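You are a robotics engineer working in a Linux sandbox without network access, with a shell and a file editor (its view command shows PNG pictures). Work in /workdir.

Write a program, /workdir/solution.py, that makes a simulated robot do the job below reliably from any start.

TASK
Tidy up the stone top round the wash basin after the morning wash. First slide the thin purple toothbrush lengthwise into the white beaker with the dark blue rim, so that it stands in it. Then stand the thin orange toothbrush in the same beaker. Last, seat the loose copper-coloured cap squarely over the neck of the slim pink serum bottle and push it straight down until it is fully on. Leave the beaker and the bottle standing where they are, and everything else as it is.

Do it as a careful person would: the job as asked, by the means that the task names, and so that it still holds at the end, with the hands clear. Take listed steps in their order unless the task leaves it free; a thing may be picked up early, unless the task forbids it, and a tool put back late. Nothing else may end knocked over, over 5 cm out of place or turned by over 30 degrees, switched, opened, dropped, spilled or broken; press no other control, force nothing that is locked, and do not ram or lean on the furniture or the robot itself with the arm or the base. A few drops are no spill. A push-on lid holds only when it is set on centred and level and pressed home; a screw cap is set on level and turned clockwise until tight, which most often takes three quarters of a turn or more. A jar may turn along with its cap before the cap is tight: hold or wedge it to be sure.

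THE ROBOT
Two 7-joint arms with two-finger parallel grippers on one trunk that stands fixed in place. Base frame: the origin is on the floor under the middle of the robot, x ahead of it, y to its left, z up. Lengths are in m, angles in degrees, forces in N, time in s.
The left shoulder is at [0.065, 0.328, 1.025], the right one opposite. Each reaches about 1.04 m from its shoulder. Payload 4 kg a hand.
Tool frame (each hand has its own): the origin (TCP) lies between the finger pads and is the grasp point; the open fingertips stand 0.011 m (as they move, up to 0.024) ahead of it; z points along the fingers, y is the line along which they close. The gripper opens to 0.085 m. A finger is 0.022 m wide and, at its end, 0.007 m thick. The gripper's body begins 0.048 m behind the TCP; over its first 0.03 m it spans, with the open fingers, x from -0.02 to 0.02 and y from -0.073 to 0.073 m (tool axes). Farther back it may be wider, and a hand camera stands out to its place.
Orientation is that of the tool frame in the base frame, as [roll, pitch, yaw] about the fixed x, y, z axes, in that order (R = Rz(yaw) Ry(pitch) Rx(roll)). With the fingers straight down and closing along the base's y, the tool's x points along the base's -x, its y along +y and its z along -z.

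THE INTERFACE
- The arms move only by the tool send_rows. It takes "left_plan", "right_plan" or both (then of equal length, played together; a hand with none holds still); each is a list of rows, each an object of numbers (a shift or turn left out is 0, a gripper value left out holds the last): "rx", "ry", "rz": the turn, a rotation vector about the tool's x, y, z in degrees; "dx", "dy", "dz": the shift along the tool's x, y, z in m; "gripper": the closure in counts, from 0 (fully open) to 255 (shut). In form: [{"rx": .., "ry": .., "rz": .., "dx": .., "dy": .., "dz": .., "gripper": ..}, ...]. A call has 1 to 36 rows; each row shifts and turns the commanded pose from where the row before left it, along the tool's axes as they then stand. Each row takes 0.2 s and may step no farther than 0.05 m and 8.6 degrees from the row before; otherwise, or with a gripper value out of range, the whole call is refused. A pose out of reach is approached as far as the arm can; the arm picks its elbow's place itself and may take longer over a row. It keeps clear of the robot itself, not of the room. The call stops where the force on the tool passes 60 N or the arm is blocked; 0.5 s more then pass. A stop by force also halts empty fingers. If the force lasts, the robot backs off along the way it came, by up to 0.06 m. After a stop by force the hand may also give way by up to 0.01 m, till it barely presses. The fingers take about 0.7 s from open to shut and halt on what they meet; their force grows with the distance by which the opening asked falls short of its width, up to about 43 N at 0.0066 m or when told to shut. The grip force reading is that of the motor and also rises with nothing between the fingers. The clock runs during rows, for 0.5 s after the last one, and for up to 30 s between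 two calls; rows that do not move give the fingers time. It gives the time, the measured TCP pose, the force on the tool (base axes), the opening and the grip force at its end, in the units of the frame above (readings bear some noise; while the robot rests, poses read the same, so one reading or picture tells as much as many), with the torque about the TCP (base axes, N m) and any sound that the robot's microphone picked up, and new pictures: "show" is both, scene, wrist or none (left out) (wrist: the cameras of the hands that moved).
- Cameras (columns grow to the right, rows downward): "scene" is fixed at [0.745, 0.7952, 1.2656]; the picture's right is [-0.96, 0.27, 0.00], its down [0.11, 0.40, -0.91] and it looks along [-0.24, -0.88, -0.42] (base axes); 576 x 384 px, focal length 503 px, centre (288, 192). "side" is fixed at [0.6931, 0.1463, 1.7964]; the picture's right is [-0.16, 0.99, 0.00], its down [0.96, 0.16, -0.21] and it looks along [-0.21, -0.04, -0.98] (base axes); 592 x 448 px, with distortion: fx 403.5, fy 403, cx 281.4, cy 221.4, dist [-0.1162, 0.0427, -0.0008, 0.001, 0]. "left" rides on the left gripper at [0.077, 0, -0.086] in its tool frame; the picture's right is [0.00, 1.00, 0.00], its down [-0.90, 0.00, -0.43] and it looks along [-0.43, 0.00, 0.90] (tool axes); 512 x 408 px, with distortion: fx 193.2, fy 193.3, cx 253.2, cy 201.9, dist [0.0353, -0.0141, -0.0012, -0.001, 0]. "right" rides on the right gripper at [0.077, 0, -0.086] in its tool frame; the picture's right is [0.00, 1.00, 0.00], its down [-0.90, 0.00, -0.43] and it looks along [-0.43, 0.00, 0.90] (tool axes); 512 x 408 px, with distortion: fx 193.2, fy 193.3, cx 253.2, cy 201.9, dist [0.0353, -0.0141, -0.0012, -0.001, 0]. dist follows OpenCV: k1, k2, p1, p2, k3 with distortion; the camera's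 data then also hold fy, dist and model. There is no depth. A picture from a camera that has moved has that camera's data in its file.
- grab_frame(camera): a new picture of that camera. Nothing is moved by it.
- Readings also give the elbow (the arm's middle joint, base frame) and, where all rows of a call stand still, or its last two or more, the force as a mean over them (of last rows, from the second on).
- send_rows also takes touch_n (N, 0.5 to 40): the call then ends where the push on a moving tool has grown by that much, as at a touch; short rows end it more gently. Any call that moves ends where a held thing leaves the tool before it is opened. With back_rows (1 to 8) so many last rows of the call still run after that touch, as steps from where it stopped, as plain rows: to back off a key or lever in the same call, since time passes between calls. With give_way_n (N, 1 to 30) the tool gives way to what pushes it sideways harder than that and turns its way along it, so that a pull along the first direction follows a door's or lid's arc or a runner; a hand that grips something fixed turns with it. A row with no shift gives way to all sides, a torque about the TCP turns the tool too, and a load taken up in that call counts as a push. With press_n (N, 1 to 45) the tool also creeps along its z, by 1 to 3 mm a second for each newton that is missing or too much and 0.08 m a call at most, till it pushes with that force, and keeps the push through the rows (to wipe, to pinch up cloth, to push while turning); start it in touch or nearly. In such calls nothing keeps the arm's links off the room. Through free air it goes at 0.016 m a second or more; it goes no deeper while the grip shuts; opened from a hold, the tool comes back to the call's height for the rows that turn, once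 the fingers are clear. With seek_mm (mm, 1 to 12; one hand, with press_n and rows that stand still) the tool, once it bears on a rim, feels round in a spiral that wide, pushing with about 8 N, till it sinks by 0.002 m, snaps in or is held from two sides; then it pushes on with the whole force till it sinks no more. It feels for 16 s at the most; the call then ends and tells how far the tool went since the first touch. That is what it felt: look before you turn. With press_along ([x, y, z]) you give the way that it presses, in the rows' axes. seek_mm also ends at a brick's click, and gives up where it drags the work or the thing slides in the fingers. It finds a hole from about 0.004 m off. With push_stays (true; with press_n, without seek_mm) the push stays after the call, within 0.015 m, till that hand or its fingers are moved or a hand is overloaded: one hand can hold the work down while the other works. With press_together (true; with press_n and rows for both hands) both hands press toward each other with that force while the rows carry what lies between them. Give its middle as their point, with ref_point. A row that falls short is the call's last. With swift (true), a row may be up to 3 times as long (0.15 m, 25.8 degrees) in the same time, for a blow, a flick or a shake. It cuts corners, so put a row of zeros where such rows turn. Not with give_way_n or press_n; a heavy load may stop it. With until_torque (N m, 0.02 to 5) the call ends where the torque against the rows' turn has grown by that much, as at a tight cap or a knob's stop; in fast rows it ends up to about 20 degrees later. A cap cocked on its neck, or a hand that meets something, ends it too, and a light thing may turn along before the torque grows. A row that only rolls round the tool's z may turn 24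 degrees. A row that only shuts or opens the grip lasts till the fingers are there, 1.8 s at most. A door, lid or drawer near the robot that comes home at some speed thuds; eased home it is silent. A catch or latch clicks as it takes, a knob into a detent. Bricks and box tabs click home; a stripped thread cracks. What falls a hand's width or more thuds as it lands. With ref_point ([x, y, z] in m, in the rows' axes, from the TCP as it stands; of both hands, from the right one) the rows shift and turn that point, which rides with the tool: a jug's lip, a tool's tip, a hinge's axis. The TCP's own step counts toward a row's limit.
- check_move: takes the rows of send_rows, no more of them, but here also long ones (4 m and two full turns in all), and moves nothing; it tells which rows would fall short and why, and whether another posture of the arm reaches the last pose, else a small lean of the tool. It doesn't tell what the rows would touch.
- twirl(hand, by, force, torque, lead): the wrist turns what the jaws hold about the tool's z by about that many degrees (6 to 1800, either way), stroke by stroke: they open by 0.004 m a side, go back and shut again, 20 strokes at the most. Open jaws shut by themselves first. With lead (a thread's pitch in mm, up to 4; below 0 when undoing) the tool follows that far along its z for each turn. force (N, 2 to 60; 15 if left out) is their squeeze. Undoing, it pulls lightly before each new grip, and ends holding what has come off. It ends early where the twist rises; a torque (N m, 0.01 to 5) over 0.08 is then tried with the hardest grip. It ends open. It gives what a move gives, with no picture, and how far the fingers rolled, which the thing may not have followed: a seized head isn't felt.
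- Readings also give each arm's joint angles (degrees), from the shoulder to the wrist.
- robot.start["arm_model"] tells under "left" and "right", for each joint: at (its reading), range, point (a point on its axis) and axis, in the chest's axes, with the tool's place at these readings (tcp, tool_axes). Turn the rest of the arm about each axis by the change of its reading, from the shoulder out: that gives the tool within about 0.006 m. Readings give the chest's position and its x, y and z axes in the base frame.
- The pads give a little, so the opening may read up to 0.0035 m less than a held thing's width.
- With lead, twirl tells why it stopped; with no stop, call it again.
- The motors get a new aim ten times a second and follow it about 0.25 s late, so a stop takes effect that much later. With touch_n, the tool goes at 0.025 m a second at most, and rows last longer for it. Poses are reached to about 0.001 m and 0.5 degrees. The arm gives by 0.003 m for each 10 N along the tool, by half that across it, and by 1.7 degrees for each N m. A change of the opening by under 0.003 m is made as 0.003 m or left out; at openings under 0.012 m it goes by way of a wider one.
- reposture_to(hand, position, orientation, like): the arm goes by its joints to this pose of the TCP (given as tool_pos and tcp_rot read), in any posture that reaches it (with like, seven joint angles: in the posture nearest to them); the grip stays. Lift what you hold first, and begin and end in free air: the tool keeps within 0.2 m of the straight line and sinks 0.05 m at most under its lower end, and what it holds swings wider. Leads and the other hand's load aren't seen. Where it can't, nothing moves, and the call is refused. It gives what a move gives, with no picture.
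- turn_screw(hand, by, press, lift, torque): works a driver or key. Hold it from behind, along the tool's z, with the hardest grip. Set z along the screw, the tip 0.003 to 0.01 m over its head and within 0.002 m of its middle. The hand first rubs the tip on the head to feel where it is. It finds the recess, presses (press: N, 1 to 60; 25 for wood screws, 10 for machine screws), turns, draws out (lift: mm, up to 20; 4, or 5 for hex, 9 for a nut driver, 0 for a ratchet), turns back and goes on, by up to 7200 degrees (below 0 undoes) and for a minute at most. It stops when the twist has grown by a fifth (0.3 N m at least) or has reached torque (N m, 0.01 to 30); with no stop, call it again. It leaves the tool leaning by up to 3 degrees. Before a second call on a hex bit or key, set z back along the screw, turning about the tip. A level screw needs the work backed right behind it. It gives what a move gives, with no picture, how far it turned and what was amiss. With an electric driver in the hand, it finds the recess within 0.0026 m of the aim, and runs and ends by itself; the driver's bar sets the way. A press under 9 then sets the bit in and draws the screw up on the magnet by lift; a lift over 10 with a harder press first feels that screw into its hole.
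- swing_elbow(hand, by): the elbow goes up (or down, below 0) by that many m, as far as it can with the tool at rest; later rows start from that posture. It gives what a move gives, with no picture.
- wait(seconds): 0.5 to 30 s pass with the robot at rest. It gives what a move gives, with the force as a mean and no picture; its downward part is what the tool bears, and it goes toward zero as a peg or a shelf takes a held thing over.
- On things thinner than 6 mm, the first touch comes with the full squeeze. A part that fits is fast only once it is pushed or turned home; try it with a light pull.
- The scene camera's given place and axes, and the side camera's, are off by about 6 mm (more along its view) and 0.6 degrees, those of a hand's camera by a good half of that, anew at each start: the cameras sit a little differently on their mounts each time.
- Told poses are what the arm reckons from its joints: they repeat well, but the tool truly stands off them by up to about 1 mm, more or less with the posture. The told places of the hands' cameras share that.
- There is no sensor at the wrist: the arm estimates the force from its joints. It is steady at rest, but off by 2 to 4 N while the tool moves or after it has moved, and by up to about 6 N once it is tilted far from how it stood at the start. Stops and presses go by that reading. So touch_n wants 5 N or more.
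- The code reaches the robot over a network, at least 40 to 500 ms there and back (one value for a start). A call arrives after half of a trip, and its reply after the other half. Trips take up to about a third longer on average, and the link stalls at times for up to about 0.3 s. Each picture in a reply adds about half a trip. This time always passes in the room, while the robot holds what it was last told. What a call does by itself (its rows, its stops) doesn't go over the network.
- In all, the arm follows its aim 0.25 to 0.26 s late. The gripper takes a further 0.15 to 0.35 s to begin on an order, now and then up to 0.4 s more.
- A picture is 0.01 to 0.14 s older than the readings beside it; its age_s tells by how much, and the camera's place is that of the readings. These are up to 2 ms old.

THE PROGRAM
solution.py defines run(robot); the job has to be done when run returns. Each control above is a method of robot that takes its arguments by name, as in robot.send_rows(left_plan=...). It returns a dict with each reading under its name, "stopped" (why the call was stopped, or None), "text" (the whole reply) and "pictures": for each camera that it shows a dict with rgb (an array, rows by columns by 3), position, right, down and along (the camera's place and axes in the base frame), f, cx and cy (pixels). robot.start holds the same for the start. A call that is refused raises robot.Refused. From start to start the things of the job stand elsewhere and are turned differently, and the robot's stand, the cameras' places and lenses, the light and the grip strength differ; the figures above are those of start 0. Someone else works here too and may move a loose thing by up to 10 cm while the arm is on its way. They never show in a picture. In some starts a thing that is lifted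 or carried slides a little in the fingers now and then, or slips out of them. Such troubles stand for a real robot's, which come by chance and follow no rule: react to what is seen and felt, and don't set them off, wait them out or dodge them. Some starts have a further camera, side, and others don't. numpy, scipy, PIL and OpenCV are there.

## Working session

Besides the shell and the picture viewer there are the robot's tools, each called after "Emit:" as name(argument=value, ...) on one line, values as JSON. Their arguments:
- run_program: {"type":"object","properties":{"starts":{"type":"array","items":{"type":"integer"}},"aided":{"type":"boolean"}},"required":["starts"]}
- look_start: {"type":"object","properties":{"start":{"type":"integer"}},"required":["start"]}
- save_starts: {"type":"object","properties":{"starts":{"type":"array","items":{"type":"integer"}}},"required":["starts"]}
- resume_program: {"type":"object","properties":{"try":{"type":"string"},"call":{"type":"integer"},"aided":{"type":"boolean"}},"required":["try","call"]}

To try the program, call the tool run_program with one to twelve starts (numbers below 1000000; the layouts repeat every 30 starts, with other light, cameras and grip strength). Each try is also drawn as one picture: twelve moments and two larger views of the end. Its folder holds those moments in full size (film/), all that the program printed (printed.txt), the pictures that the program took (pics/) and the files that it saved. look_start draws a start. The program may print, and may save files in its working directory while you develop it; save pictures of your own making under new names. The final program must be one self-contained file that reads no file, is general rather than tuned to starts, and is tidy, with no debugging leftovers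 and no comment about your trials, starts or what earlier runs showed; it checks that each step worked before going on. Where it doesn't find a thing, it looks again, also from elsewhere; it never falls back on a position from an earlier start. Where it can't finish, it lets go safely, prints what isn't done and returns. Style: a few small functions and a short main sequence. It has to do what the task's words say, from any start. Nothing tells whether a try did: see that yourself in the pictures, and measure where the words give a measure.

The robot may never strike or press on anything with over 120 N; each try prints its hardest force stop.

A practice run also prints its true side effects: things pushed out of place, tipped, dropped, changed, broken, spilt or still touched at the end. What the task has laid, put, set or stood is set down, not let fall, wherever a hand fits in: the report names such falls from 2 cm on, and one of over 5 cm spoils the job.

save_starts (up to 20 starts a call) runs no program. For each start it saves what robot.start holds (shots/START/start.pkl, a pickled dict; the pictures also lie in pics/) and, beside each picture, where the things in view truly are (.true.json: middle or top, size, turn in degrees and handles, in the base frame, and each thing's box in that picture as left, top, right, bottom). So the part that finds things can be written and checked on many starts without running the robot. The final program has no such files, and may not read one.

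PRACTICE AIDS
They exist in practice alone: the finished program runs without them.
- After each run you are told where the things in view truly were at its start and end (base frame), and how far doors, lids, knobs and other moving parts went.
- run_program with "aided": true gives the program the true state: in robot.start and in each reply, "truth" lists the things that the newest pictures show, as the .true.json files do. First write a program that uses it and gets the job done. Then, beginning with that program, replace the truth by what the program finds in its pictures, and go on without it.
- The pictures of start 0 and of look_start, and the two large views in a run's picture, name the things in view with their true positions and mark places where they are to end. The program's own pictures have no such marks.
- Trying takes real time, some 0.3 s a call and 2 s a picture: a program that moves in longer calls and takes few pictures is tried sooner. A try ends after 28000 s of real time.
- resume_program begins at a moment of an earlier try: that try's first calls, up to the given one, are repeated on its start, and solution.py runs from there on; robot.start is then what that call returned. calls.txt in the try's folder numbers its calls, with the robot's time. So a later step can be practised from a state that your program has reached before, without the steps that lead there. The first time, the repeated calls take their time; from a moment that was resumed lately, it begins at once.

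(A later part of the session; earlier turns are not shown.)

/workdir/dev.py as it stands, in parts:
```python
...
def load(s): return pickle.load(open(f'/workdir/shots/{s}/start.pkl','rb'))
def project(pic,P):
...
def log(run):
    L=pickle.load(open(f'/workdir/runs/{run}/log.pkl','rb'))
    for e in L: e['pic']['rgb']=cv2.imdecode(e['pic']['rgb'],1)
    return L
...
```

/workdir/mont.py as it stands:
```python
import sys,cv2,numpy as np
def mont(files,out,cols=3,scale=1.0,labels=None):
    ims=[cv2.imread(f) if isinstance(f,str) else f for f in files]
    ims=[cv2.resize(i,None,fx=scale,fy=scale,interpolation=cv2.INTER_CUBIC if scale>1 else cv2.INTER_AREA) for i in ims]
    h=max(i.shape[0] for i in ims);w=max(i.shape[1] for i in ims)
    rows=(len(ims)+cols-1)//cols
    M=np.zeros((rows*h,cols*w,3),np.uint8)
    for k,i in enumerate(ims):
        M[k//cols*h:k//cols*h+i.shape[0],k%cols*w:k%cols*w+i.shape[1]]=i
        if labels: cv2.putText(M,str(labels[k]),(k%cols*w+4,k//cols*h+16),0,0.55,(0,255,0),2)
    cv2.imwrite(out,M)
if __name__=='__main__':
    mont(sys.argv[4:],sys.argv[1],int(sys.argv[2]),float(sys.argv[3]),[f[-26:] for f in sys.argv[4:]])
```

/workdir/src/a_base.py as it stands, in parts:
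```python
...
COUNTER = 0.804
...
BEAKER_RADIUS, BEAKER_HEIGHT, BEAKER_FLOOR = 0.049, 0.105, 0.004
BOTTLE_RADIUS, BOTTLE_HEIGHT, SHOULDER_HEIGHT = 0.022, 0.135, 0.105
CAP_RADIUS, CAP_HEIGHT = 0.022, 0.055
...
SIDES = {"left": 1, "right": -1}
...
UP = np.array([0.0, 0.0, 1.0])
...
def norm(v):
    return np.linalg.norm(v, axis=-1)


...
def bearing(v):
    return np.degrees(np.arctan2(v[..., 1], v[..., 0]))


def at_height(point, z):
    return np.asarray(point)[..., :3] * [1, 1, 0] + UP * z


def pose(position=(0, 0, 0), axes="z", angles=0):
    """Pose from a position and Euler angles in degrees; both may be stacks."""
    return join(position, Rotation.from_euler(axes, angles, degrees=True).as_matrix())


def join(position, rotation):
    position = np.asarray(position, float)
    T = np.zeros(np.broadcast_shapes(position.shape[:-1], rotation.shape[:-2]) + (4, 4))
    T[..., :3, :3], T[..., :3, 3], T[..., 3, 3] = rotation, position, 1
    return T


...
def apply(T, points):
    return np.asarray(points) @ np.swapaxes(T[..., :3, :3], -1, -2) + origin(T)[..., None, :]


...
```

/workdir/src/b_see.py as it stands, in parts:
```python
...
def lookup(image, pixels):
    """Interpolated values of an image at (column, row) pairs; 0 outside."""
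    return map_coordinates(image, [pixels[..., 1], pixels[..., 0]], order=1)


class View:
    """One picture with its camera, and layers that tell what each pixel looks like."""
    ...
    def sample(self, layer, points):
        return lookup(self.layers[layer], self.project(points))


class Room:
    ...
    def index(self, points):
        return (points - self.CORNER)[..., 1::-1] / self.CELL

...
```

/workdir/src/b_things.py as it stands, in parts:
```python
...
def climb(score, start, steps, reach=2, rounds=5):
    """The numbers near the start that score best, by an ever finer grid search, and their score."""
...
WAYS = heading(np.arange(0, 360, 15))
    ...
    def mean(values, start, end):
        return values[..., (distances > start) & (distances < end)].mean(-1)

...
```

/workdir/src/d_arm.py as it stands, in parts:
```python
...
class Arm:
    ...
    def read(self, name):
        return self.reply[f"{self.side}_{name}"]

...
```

View /workdir/runs/011_start24/film.png

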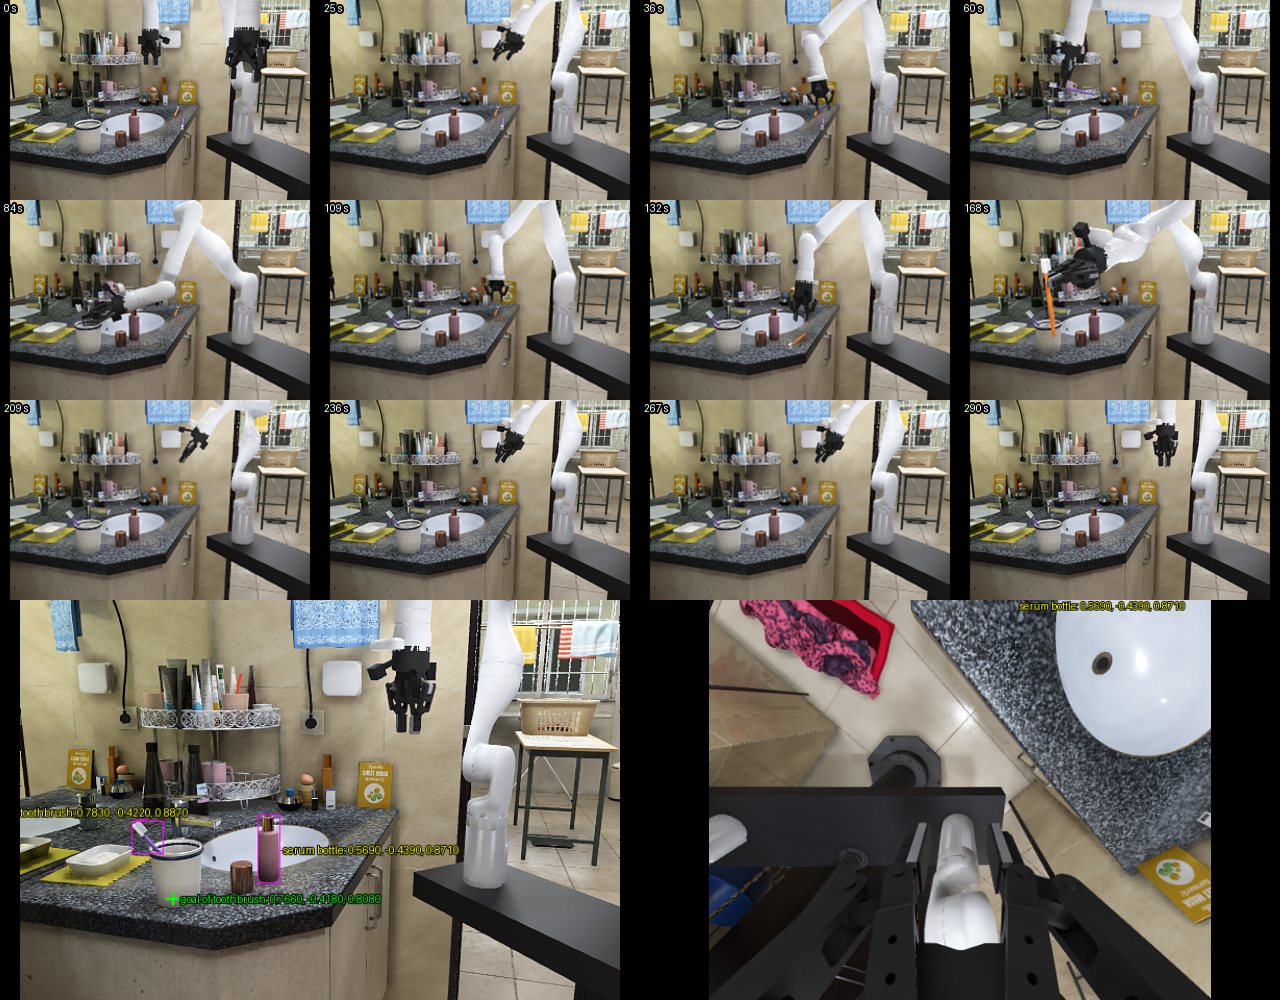

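```bash
cd /workdir && grep -v '^  #' runs/011_start16/trace.txt | grep -A60 'LOCATE cap 1' | grep -v ' [67] True'; cat > hops.sh <<'E'
#!/bin/sh
for d in "$@"; do python3 - "$d" <<'P'
import sys,re
L=open(sys.argv[1]+'/trace.txt').read().split('\n')
for i,l in enumerate(L):
    if l.startswith('SIGHT'):
        n=0
        for m in L[i+1:]:
            if 'snap' in m or 'SETBACK' in m: break
            n+=m.startswith('  #')
        b=[x for x in L[:i] if x.startswith('LOCATE bottle')][-1].split('] ')[-1]
        print(sys.argv[1][5:],l[6:],'bottle',b,'calls',n)
P
done
E
chmod +x hops.sh; ./hops.sh runs/009* runs/010* runs/011*
```

```text
LOCATE cap 1 True [0.694 0.277 0.804] [ 4.1 -1.4]
LOCATE cap 1 True [0.694 0.269 0.804] [ 4.2 -9. ]
PICKED cap left 25
COST 0.0 
LOCATE bottle 1 True [0.707 0.213 0.804] [-1.8  1.6]
SIGHT err [-9.1  3. ] tilt 25 1
SETBACK slip_on the cap does not find the neck
SETBACK fit_cap the cap does not find the neck
COST 0.6 left
LOCATE cap 1 True [0.696 0.278 0.804] [ 3.8 -2.1]
LOCATE cap 1 True [0.691 0.273 0.804] [-0.9 -7.1]
PICKED cap left 25
COST 0.0 
LOCATE bottle 1 True [0.708 0.212 0.804] [-1.4  1.4]
SIGHT err [-9.7  2.5] tilt 25 1
SETBACK slip_on the cap does not find the neck
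SETBACK fit_cap the cap does not find the neck
COST 0.6 left
LOCATE cap 1 True [0.697 0.278 0.804] [ 3.7 -1.7]
LOCATE cap 1 False  
LOCATE cap 1 True [0.696 0.278 0.804] [ 2.9 -2.3]
COST 0.8 left
LOCATE cap 1 True [0.696 0.277 0.804] [ 3.1 -2.6]
LOCATE cap 1 True [0.698 0.282 0.804] [5.1 2.2]
PICKED cap left 30
COST 0.0 
LOCATE bottle 1 True [0.708 0.212 0.804] [-1.6  1.2]
SIGHT err [-5.1  4.4] tilt 30 0
LOCATE cap 1 True [0.708 0.212 0.909] [-2.   1.4]
009_start0 err [ 2.9 -1.8] tilt 10 1 bottle [0.9 2. ] calls 12
009_start1 err [-2.   1.4] tilt 20 0 bottle [-2.9  0.9] calls 3
010_start10 err [ 0.8 -1.4] tilt 15 0 bottle [-1.8 -0.7] calls 3
010_start11 err [ 1.1 -2.5] tilt 25 0 bottle [-0.1  0.4] calls 13
010_start12 err [-1.6 -0.9] tilt 15 0 bottle [-0.7  1.3] calls 14
010_start13 err [-1.  -1.5] tilt 30 0 bottle [-2.9  0.1] calls 10
010_start14 err [ 1.7 -2. ] tilt 30 0 bottle [0.9 0.1] calls 12
010_start2 err [-1.1 -0.2] tilt 10 0 bottle [-0.4 -0.5] calls 4
010_start4 err [ 0.3 -2.2] tilt 30 1 bottle [ 4.1 -2.6] calls 3
010_start5 err [-3.3 -0.4] tilt 10 0 bottle [-1.4  1.6] calls 5
010_start6 err [-3.1  0.6] tilt 5 0 bottle [ 2.6 -1.1] calls 8
010_start8 err [4.6 0.8] tilt 10 0 bottle [-0.8  2.8] calls 16
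010_start9 err [-1.8 -0.8] tilt 15 0 bottle [1.6 2.8] calls 7
011_start15 err [2.1 2. ] tilt 15 1 bottle [-0.5  0.8] calls 19
011_start16 err [-9.1  3. ] tilt 25 1 bottle [-1.8  1.6] calls 57
011_start16 err [-9.7  2.5] tilt 25 1 bottle [-1.4  1.4] calls 57
011_start16 err [-5.1  4.4] tilt 30 0 bottle [-1.6  1.2] calls 57
011_start17 err [0.4 0.2] tilt 10 0 bottle [-0.3  0.3] calls 3
011_start18 err [-3.   2.7] tilt 20 1 bottle [ 3.6 -1.1] calls 7
011_start19 err [-6.5 -0.2] tilt 20 0 bottle [-2.1  1. ] calls 25
011_start20 err [ 1.  -2.2] tilt 40 2 bottle [0.9 0.4] calls 25
011_start21 err [ 1.1 -2.2] tilt 25 0 bottle [-2.4  0.4] calls 3
011_start23 err [-3.8  0.6] tilt 20 0 bottle [-2.1 -0.6] calls 6
011_start25 err [ 1.5 -2.1] tilt 10 0 bottle [ 0.9 -1.7] calls 5
011_start26 err [2.4 0.3] tilt 20 1 bottle [-0.2 -1.9] calls 17
```

```bash
cd /workdir && python3 - <<'E'
import dev
from mont import mont
s=dev.load(24)
print(s['left_tool_pos'],s['left_tcp_rot'],s['left_joint angles'],s['left_elbow'])
for k in range(40):
    t=dev.load(k);print(k,t['left_tool_pos'],t['right_tool_pos'],t['left_tcp_rot'][2],t['right_tcp_rot'][2]) if k<30 and k%3==0 else 0
mont([s['pictures'][c]['rgb'][...,::-1].copy() for c in('left','side')],'tmp/a.png',2,1,['left','side'])
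E
```

```text
[0.3744, -0.0388, 1.1018] [180.0, 0.0, -180.0] [49.7, 23.8, 0.6, 65.9, -0.2, 90.3, 130.8] [0.1739, 0.2041, 1.4101]
0 [0.3693, 0.2745, 1.1661] [0.3753, -0.0266, 1.0851] -180.0 180.0
3 [0.4218, 0.1838, 1.1222] [0.4271, -0.1696, 1.1117] 180.0 -180.0
6 [0.4762, 0.2631, 1.0858] [0.45, -0.0973, 1.0721] -179.9 179.9
9 [0.4474, 0.6051, 1.0995] [0.3715, 0.0579, 1.1612] 180.0 -180.0
12 [0.4517, 0.6017, 1.0776] [0.3723, 0.0534, 1.0501] -180.0 -179.9
15 [0.4107, 0.2069, 1.0851] [0.4449, -0.116, 1.1022] -179.9 179.9
18 [0.4108, 0.2067, 1.1274] [0.3553, -0.1232, 1.1629] -180.0 179.9
21 [0.5057, 0.3708, 1.0731] [0.4478, -0.1024, 1.1159] -180.0 179.8
24 [0.3744, -0.0388, 1.1018] [0.4415, -0.5376, 1.1123] -180.0 180.0
27 [0.4368, 0.1451, 1.1371] [0.4136, -0.2011, 1.0762] 180.0 -180.0
```

View /workdir/tmp/a.png

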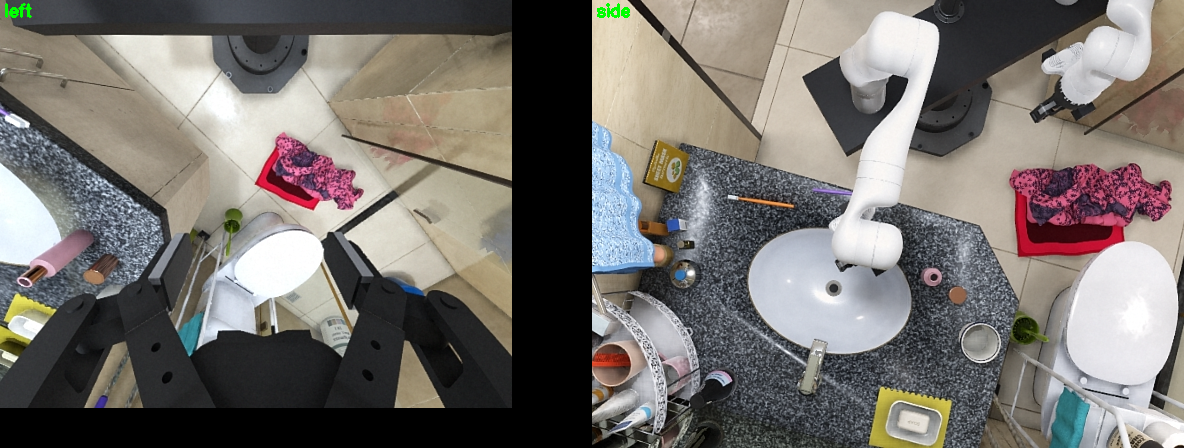

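```bash
cd /workdir && cat > ev.py <<'E'
import dev,time,sys,glob,os,pickle
from mont import mont
exec(''.join(open(f).read() for f in sorted(glob.glob('/workdir/src/[a-d]*.py'))))
np.set_printoptions(precision=1,suppress=True,linewidth=200)
def runs(*pats): return [os.path.basename(os.path.dirname(p)) for pat in pats for p in sorted(glob.glob(f'/workdir/runs/{pat}*/log.pkl'))]
RUNS=runs('009','010','011')
def tpos(e,n):
    t=e['truth'][n];return np.array(t.get('centre',t.get('top')))
def crop(e,P,half,size=200):
    v=View(e['pic']);c=v.project(P);h=half*v.focal[0]/((P-v.eye)@v.axes[2]);k=size/2/h
    M=np.array([[k,0,size/2-k*c[0]],[0,k,size/2-k*c[1]]])
    return v,M,cv2.warpAffine(e['pic']['rgb'][...,::-1].copy(),M,(size,size),flags=cv2.INTER_CUBIC)
def flat(e,P,half,size=200):
    v=View(e['pic']);g=np.linspace(half,-half,size);G=np.stack([*np.meshgrid(g,g,indexing='ij'),np.zeros((size,size))],-1)+P
    uv=np.float32(v.project(G));return cv2.remap(e['pic']['rgb'][...,::-1].copy(),uv[...,0],uv[...,1],cv2.INTER_CUBIC)
E
cat > tmp/e4.py <<'E'
exec(open('/workdir/ev.py').read())
s=dev.load(24);v=View(s['pictures']['left'])
g=np.mgrid[0:1:0.005,0:1:0.005].reshape(2,-1).T;P=np.c_[g,0*g[:,0]];print('door',P[norm(v.project(P)-(343,136)).argmin()].tolist())
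ims=[];lab=[]
for r in ['011_start22','011_start24','011_start19','011_start16']:
    L=dev.log(r)
    S=[e for e in L if e['tag'].startswith('inspect') ]
    E=[e for e in L if e['cam']=='scene'][:1]+[e for e in L if e['cam']=='side'][:1]+[e for e in L if e['tag'].startswith('survey')][:2]+S[:4]
    for e in E:
        P=at_height(tpos(e,'beaker'),COUNTER+BEAKER_HEIGHT);ims.append(flat(e,P,0.08));lab.append(r[9:]+e['cam']+e['tag'][:4])
mont(ims,'/workdir/tmp/a.png',8,1,lab)
E
python3 tmp/e4.py
```

```text
door [0.44, 0.48, 0.0]
```

View /workdir/tmp/a.png

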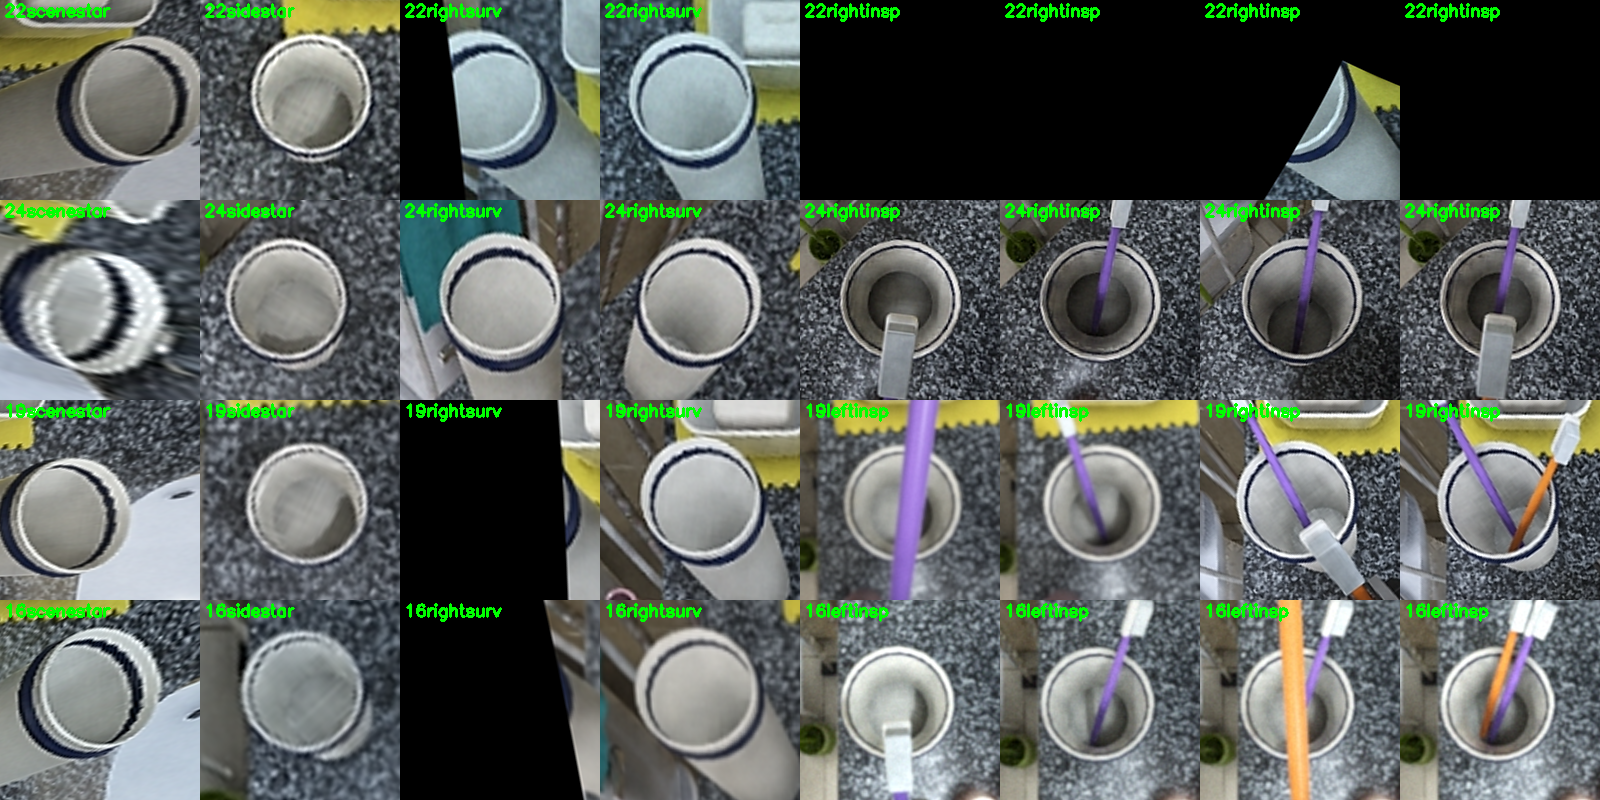

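```bash
cd /workdir
cat > tmp/e5.py <<'E'
exec(open('/workdir/ev.py').read())
ims=[];lab=[]
for r in ['011_start16','011_start19','011_start20','010_start8','010_start12','011_start15','009_start0','011_start23']:
    L=dev.log(r)
    C=[e for e in L if e['tag']=='look_again:cap'][:2]
    S=[e for e in L if e['tag'].startswith('fit_cap')][:1]
    for e,n,dz in [(C[0],'cap',CAP_HEIGHT/2),(C[1],'cap',CAP_HEIGHT/2),(S[0],'cap',CAP_HEIGHT/2),(S[0],'bottle',BOTTLE_HEIGHT/2)]:
        P=tpos(e,n)+dz*UP;im=flat(e,P,0.045);cv2.circle(im,(100,100),int(100*(0.022 if n=='cap' else 0.013)/0.045),(0,255,0),1);ims.append(im);lab.append(r[9:]+n)
mont(ims,'/workdir/tmp/a.png',8,1,lab)
E
python3 tmp/e5.py
```

```text
(no output)
```

View /workdir/tmp/a.png

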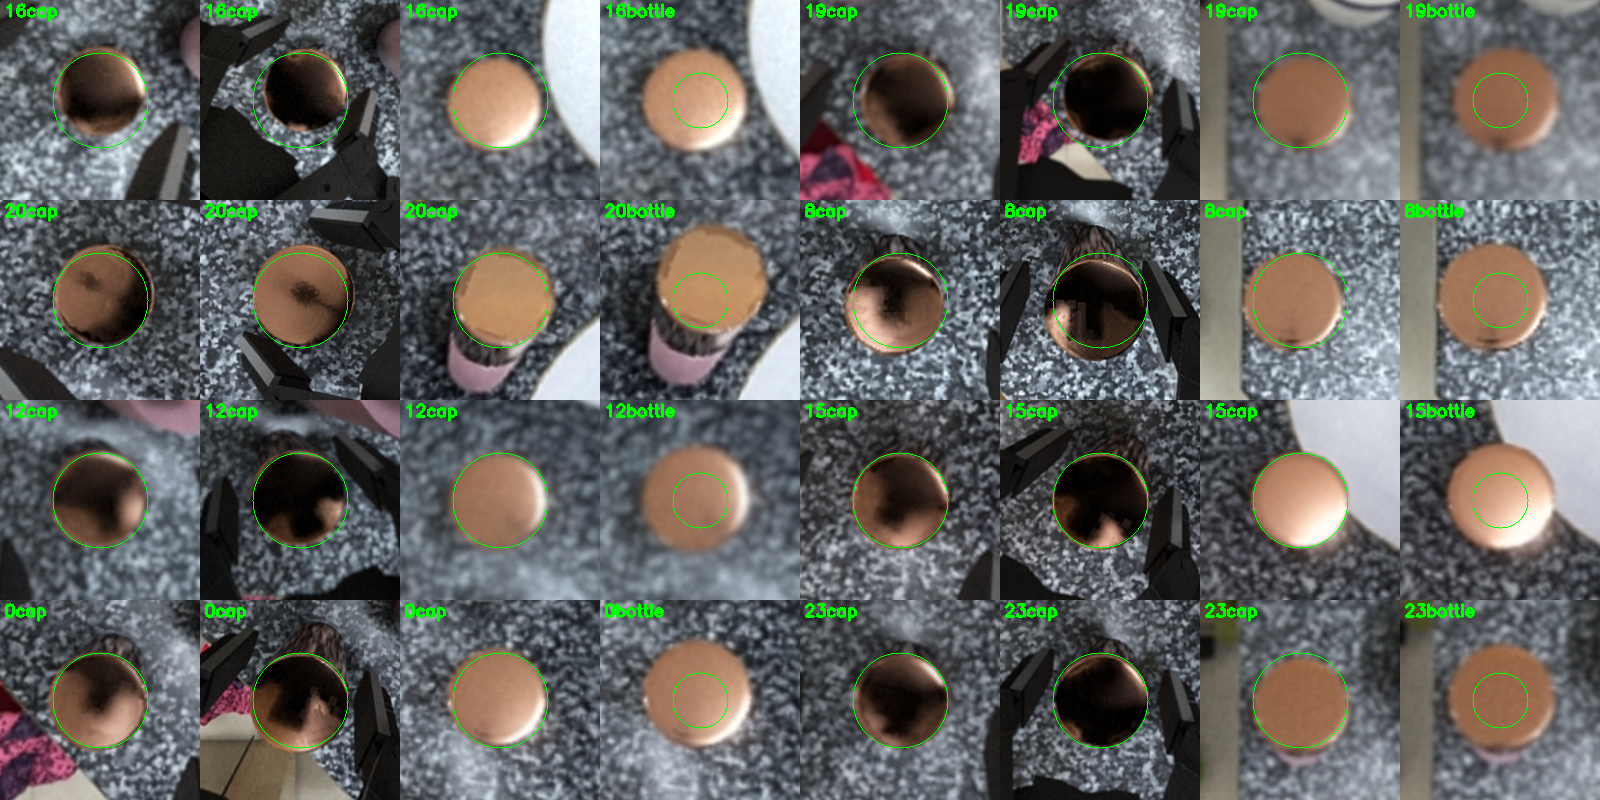

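```bash
cd /workdir && cat > tmp/e5.py <<'E'
exec(open('/workdir/ev.py').read())
ims=[];lab=[]
for r in ['011_start16','011_start19','011_start20','010_start8','010_start12','011_start15','009_start0','011_start23']:
    L=dev.log(r)
    e=[e for e in L if e['tag'].startswith('sight')][0]
    v=View(e['pic']);im=e['pic']['rgb'][...,::-1].copy();im=cv2.resize(im,None,fx=2,fy=2,interpolation=cv2.INTER_CUBIC)
    for n,dz,rad in [('cap',CAP_HEIGHT/2,0.022),('bottle',BOTTLE_HEIGHT/2,0.013),('bottle',SHOULDER_HEIGHT-BOTTLE_HEIGHT/2,0.022)]:
        for p in v.project(tpos(e,n)+dz*UP+rad*WAYS): cv2.circle(im,np.int32(p*2+0.5).tolist(),1,(0,255,0),-1)
    ims.append(im[130:730,330:690]);lab.append(r[9:])
mont(ims,'/workdir/tmp/a.png',4,1,lab)
E
python3 tmp/e5.py
```

```text
(no output)
```

View /workdir/tmp/a.png

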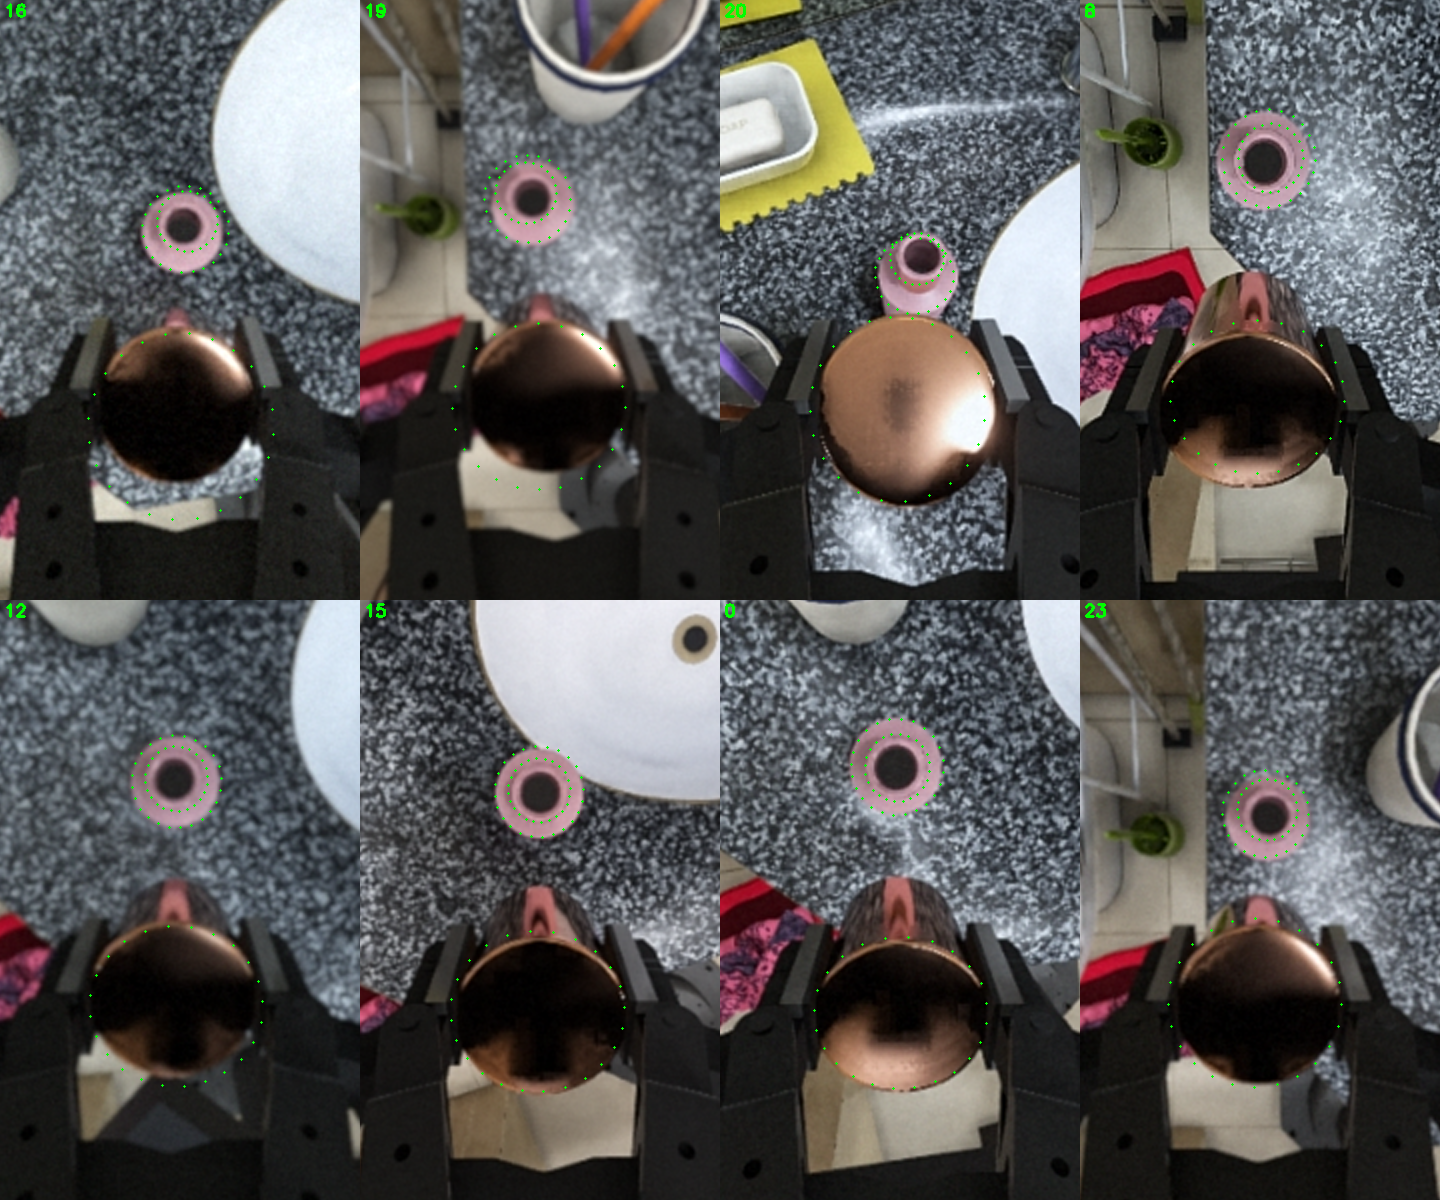

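```bash
cd /workdir && cat > tmp/e6.py <<'E'
exec(open('/workdir/ev.py').read())
ims=[];lab=[];acc=[]
for s in range(40):
    st=dev.load(s)
    for c in SIDES:
        p=st['pictures'][c];v=View(p);T=pose(st[c+'_tool_pos'],'xyz',st[c+'_tcp_rot'])
        y,z=np.meshgrid(np.arange(-0.075,0.075,0.0002),np.arange(0.025,-0.06,-0.0002))
        G=np.stack([0*y+0.011,y,z],-1);uv=np.float32(v.project(apply(T,G)))
        im=cv2.remap(p['rgb'][...,::-1].copy(),uv[...,0],uv[...,1],cv2.INTER_CUBIC);acc.append(im)
        if (s,c) in [(16,'left'),(19,'left'),(0,'left'),(1,'right'),(24,'left')]: ims.append(im);lab.append(f'{s}{c}')
ims.append(np.uint8(np.mean(acc,0)));lab.append('mean')
ims=[np.uint8(255*(i/255)**0.6) for i in ims]
for im in ims:
    for y in (-0.0425,0.0425):
        for z in (0.011,0,-0.0265): cv2.circle(im,(int((y+0.075)/0.0002),int((0.025-z)/0.0002)),2,(0,255,0),-1)
mont(ims,'/workdir/tmp/a.png',2,1,lab)
print({k:(v if k!='rgb' else 0) for k,v in p.items()})
E
python3 tmp/e6.py
```

```text
{'position': array([0.3, 0.1, 1.2]), 'right': array([-0.,  1., -0.]), 'down': array([0.9, 0. , 0.4]), 'along': array([ 0.4, -0. , -0.9]), 'f': 193.2, 'cx': 253.2, 'cy': 201.9, 'fy': 193.3, 'dist': array([ 0., -0., -0., -0.,  0.]), 'model': 'radial', 'age_s': 0.085, 'rgb': 0}
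```

View /workdir/tmp/a.png

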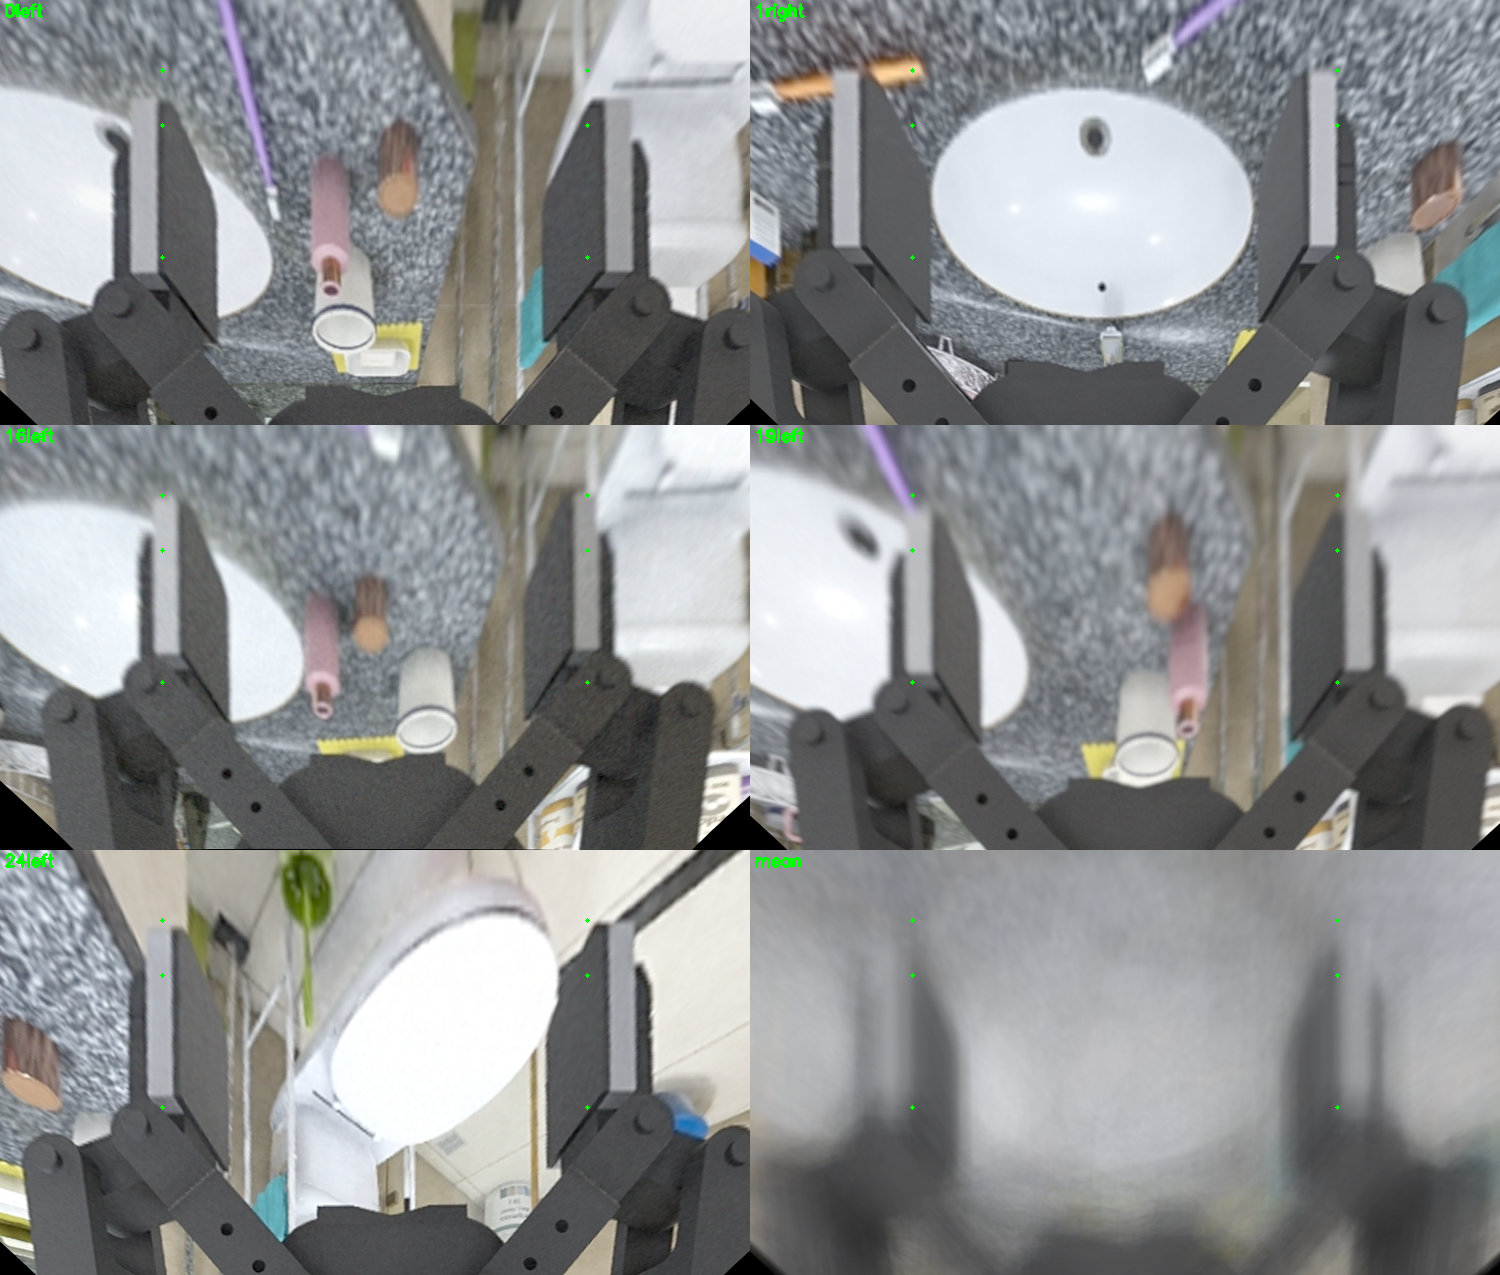

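```bash
cd /workdir && cat > tmp/cal.py <<'E'
def camera_offset(view, tool, Y=0.046, Z=-0.0255):
    def score(offsets):
        def light(y, *zs):
            points = np.array(list(product([0.011], (y, -y), zs)))
            return view.sample("light", apply(tool, points - offsets[:, None])).mean(-1)
        zs = (-0.02, -0.015, -0.01, -0.005)
        return (light(Y-0.001, *zs) + light(Y+0.001, *zs) - light(Y-0.004, *zs) - light(Y+0.004, *zs)
                + light(Y, Z+0.0015) - light(Y, Z-0.0015))
    return climb(score, np.zeros(3), 0.001, reach=14)
E
cat > tmp/e7.py <<'E'
exec(open('/workdir/ev.py').read());exec(open('/workdir/tmp/cal.py').read())
O=[];ims=[];t=time.time()
for s in range(40):
    st=dev.load(s)
    for c in SIDES:
        p=st['pictures'][c];v=View(p);T=pose(st[c+'_tool_pos'],'xyz',st[c+'_tcp_rot'])
        o,q=camera_offset(v,T);O.append([*(o*1000),q])
        v.eye=v.eye+T[:3,:3]@o
        y,z=np.meshgrid(np.arange(-0.075,0.075,0.0002),np.arange(0.025,-0.06,-0.0002))
        G=np.stack([0*y+0.011,y,z],-1);uv=np.float32(v.project(apply(T,G)))
        ims.append(cv2.remap(p['rgb'][...,::-1].copy(),uv[...,0],uv[...,1],cv2.INTER_CUBIC))
O=np.array(O);print(time.time()-t,O.mean(0),O.std(0),O.min(0),O.max(0));print(np.sort(O[:,3])[:10])
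cv2.imwrite('/workdir/tmp/a.png',np.uint8(255*(np.mean(ims,0)/255)**0.6))
E
python3 tmp/e7.py
```

```text
15.26025915145874 [-1.1  0.5  2.2  5.3] [2.7 2.  4.3 0.3] [ -8.8  -4.1 -10.4   4.5] [ 5.8  7.8 12.7  6. ]
[4.5 4.7 4.7 4.7 4.8 4.8 4.8 4.9 4.9 5. ]
```

View /workdir/tmp/a.png

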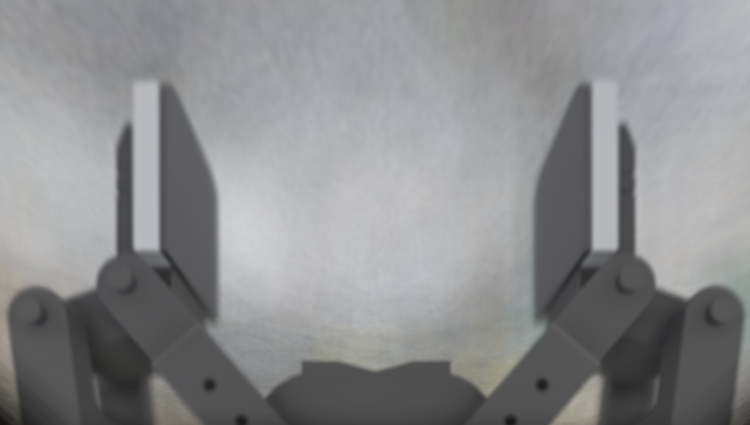

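```bash
cd /workdir && cat > tmp/e8.py <<'E'
exec(open('/workdir/ev.py').read());exec(open('/workdir/tmp/cal.py').read())
import colorsys
R=[]
for r in RUNS:
    L=dev.log(r)
    for e in [e for e in L if e['cam']=='scene'][:1]+[e for e in L if e['cam']=='side'][:1]+[e for e in L if e['tag'].startswith('survey')][1:2]+[e for e in L if e['tag'].startswith('sight')][:1]:
        v=View(e['pic']);rgb=cv2.GaussianBlur(np.float32(e['pic']['rgb'])/255,(0,0),0.7)
        st=np.median(cv2.blur(rgb,(7,7))[v.layers['stone']>0],0)
        b=tpos(e,'bottle')
        if e['tag'].startswith('sight') or e['cam']=='side': P=at_height(b,COUNTER+0.106)+0.018*WAYS
        else: P=at_height(b,COUNTER)+np.outer(np.linspace(0.03,0.09,10),UP)
        uv=v.project(P);c=np.median(np.stack([lookup(rgb[...,k],uv) for k in range(3)],-1),0)
        h1=colorsys.rgb_to_hsv(*c);h2=colorsys.rgb_to_hsv(*(c/st*st.mean()))
        R.append([['scene','side'].index(e['cam']) if e['cam'] in('scene','side') else 2+e['tag'].startswith('sight'),st[0]/st[1],st[2]/st[1],st[1],(h1[0]*360+180)%360-180,h1[1],(h2[0]*360+180)%360-180,h2[1],h2[2],v.layers['stone'].mean()])
R=np.array(R);np.set_printoptions(precision=2)
for k in range(4):
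    print(k,'r/g b/g g hue sat | hue sat val share');print(np.percentile(R[R[:,0]==k][:,1:],[0,10,50,90,100],0))
E
python3 tmp/e8.py
```

```text
0 r/g b/g g hue sat | hue sat val share
[[  0.93   0.99   0.27 -27.34   0.1  -24.41   0.17   0.34   0.14]
 [  0.94   1.     0.34 -20.87   0.23 -12.43   0.27   0.43   0.28]
 [  0.97   1.02   0.38  -9.89   0.28  -5.84   0.29   0.5    0.31]
 [  1.01   1.05   0.43  -4.83   0.31  -2.44   0.31   0.63   0.37]
 [  1.03   1.07   0.47  -3.44   0.33   1.64   0.33   0.66   0.38]]
1 r/g b/g g hue sat | hue sat val share
[[   0.9     1.02    0.26 -148.73    0.05  -59.8     0.06    0.33    0.27]
 [   0.91    1.03    0.29  -41.7     0.14   -9.9     0.16    0.37    0.29]
 [   0.95    1.05    0.33  -21.82    0.2    -6.12    0.24    0.59    0.32]
 [   0.97    1.08    0.35  -11.22    0.24   -1.83    0.28    0.69    0.35]
 [   1.      1.1     0.37   -9.08    0.26    9.2     0.29    0.71    0.38]]
2 r/g b/g g hue sat | hue sat val share
[[  0.85   1.03   0.28 -45.95   0.15  -6.82   0.22   0.54   0.29]
 [  0.93   1.05   0.3  -22.78   0.18  -6.28   0.24   0.56   0.31]
 [  0.95   1.07   0.34 -17.19   0.25  -2.99   0.29   0.66   0.33]
 [  0.97   1.09   0.37  -9.91   0.27   3.06   0.3    0.76   0.37]
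 [  1.     1.1    0.39  -2.37   0.28   5.7    0.3    0.9    0.39]]
3 r/g b/g g hue sat | hue sat val share
[[  0.9    1.01   0.25 -39.64   0.16  -8.54   0.22   0.48   0.26]
 [  0.92   1.04   0.3  -26.84   0.18  -5.68   0.23   0.68   0.28]
 [  0.96   1.06   0.34 -19.6    0.2   -4.28   0.25   0.71   0.3 ]
 [  0.98   1.08   0.36 -11.78   0.24  -3.01   0.26   0.76   0.38]
 [  1.     1.13   0.4   -8.69   0.24  -0.58   0.27   0.8    0.38]]
```

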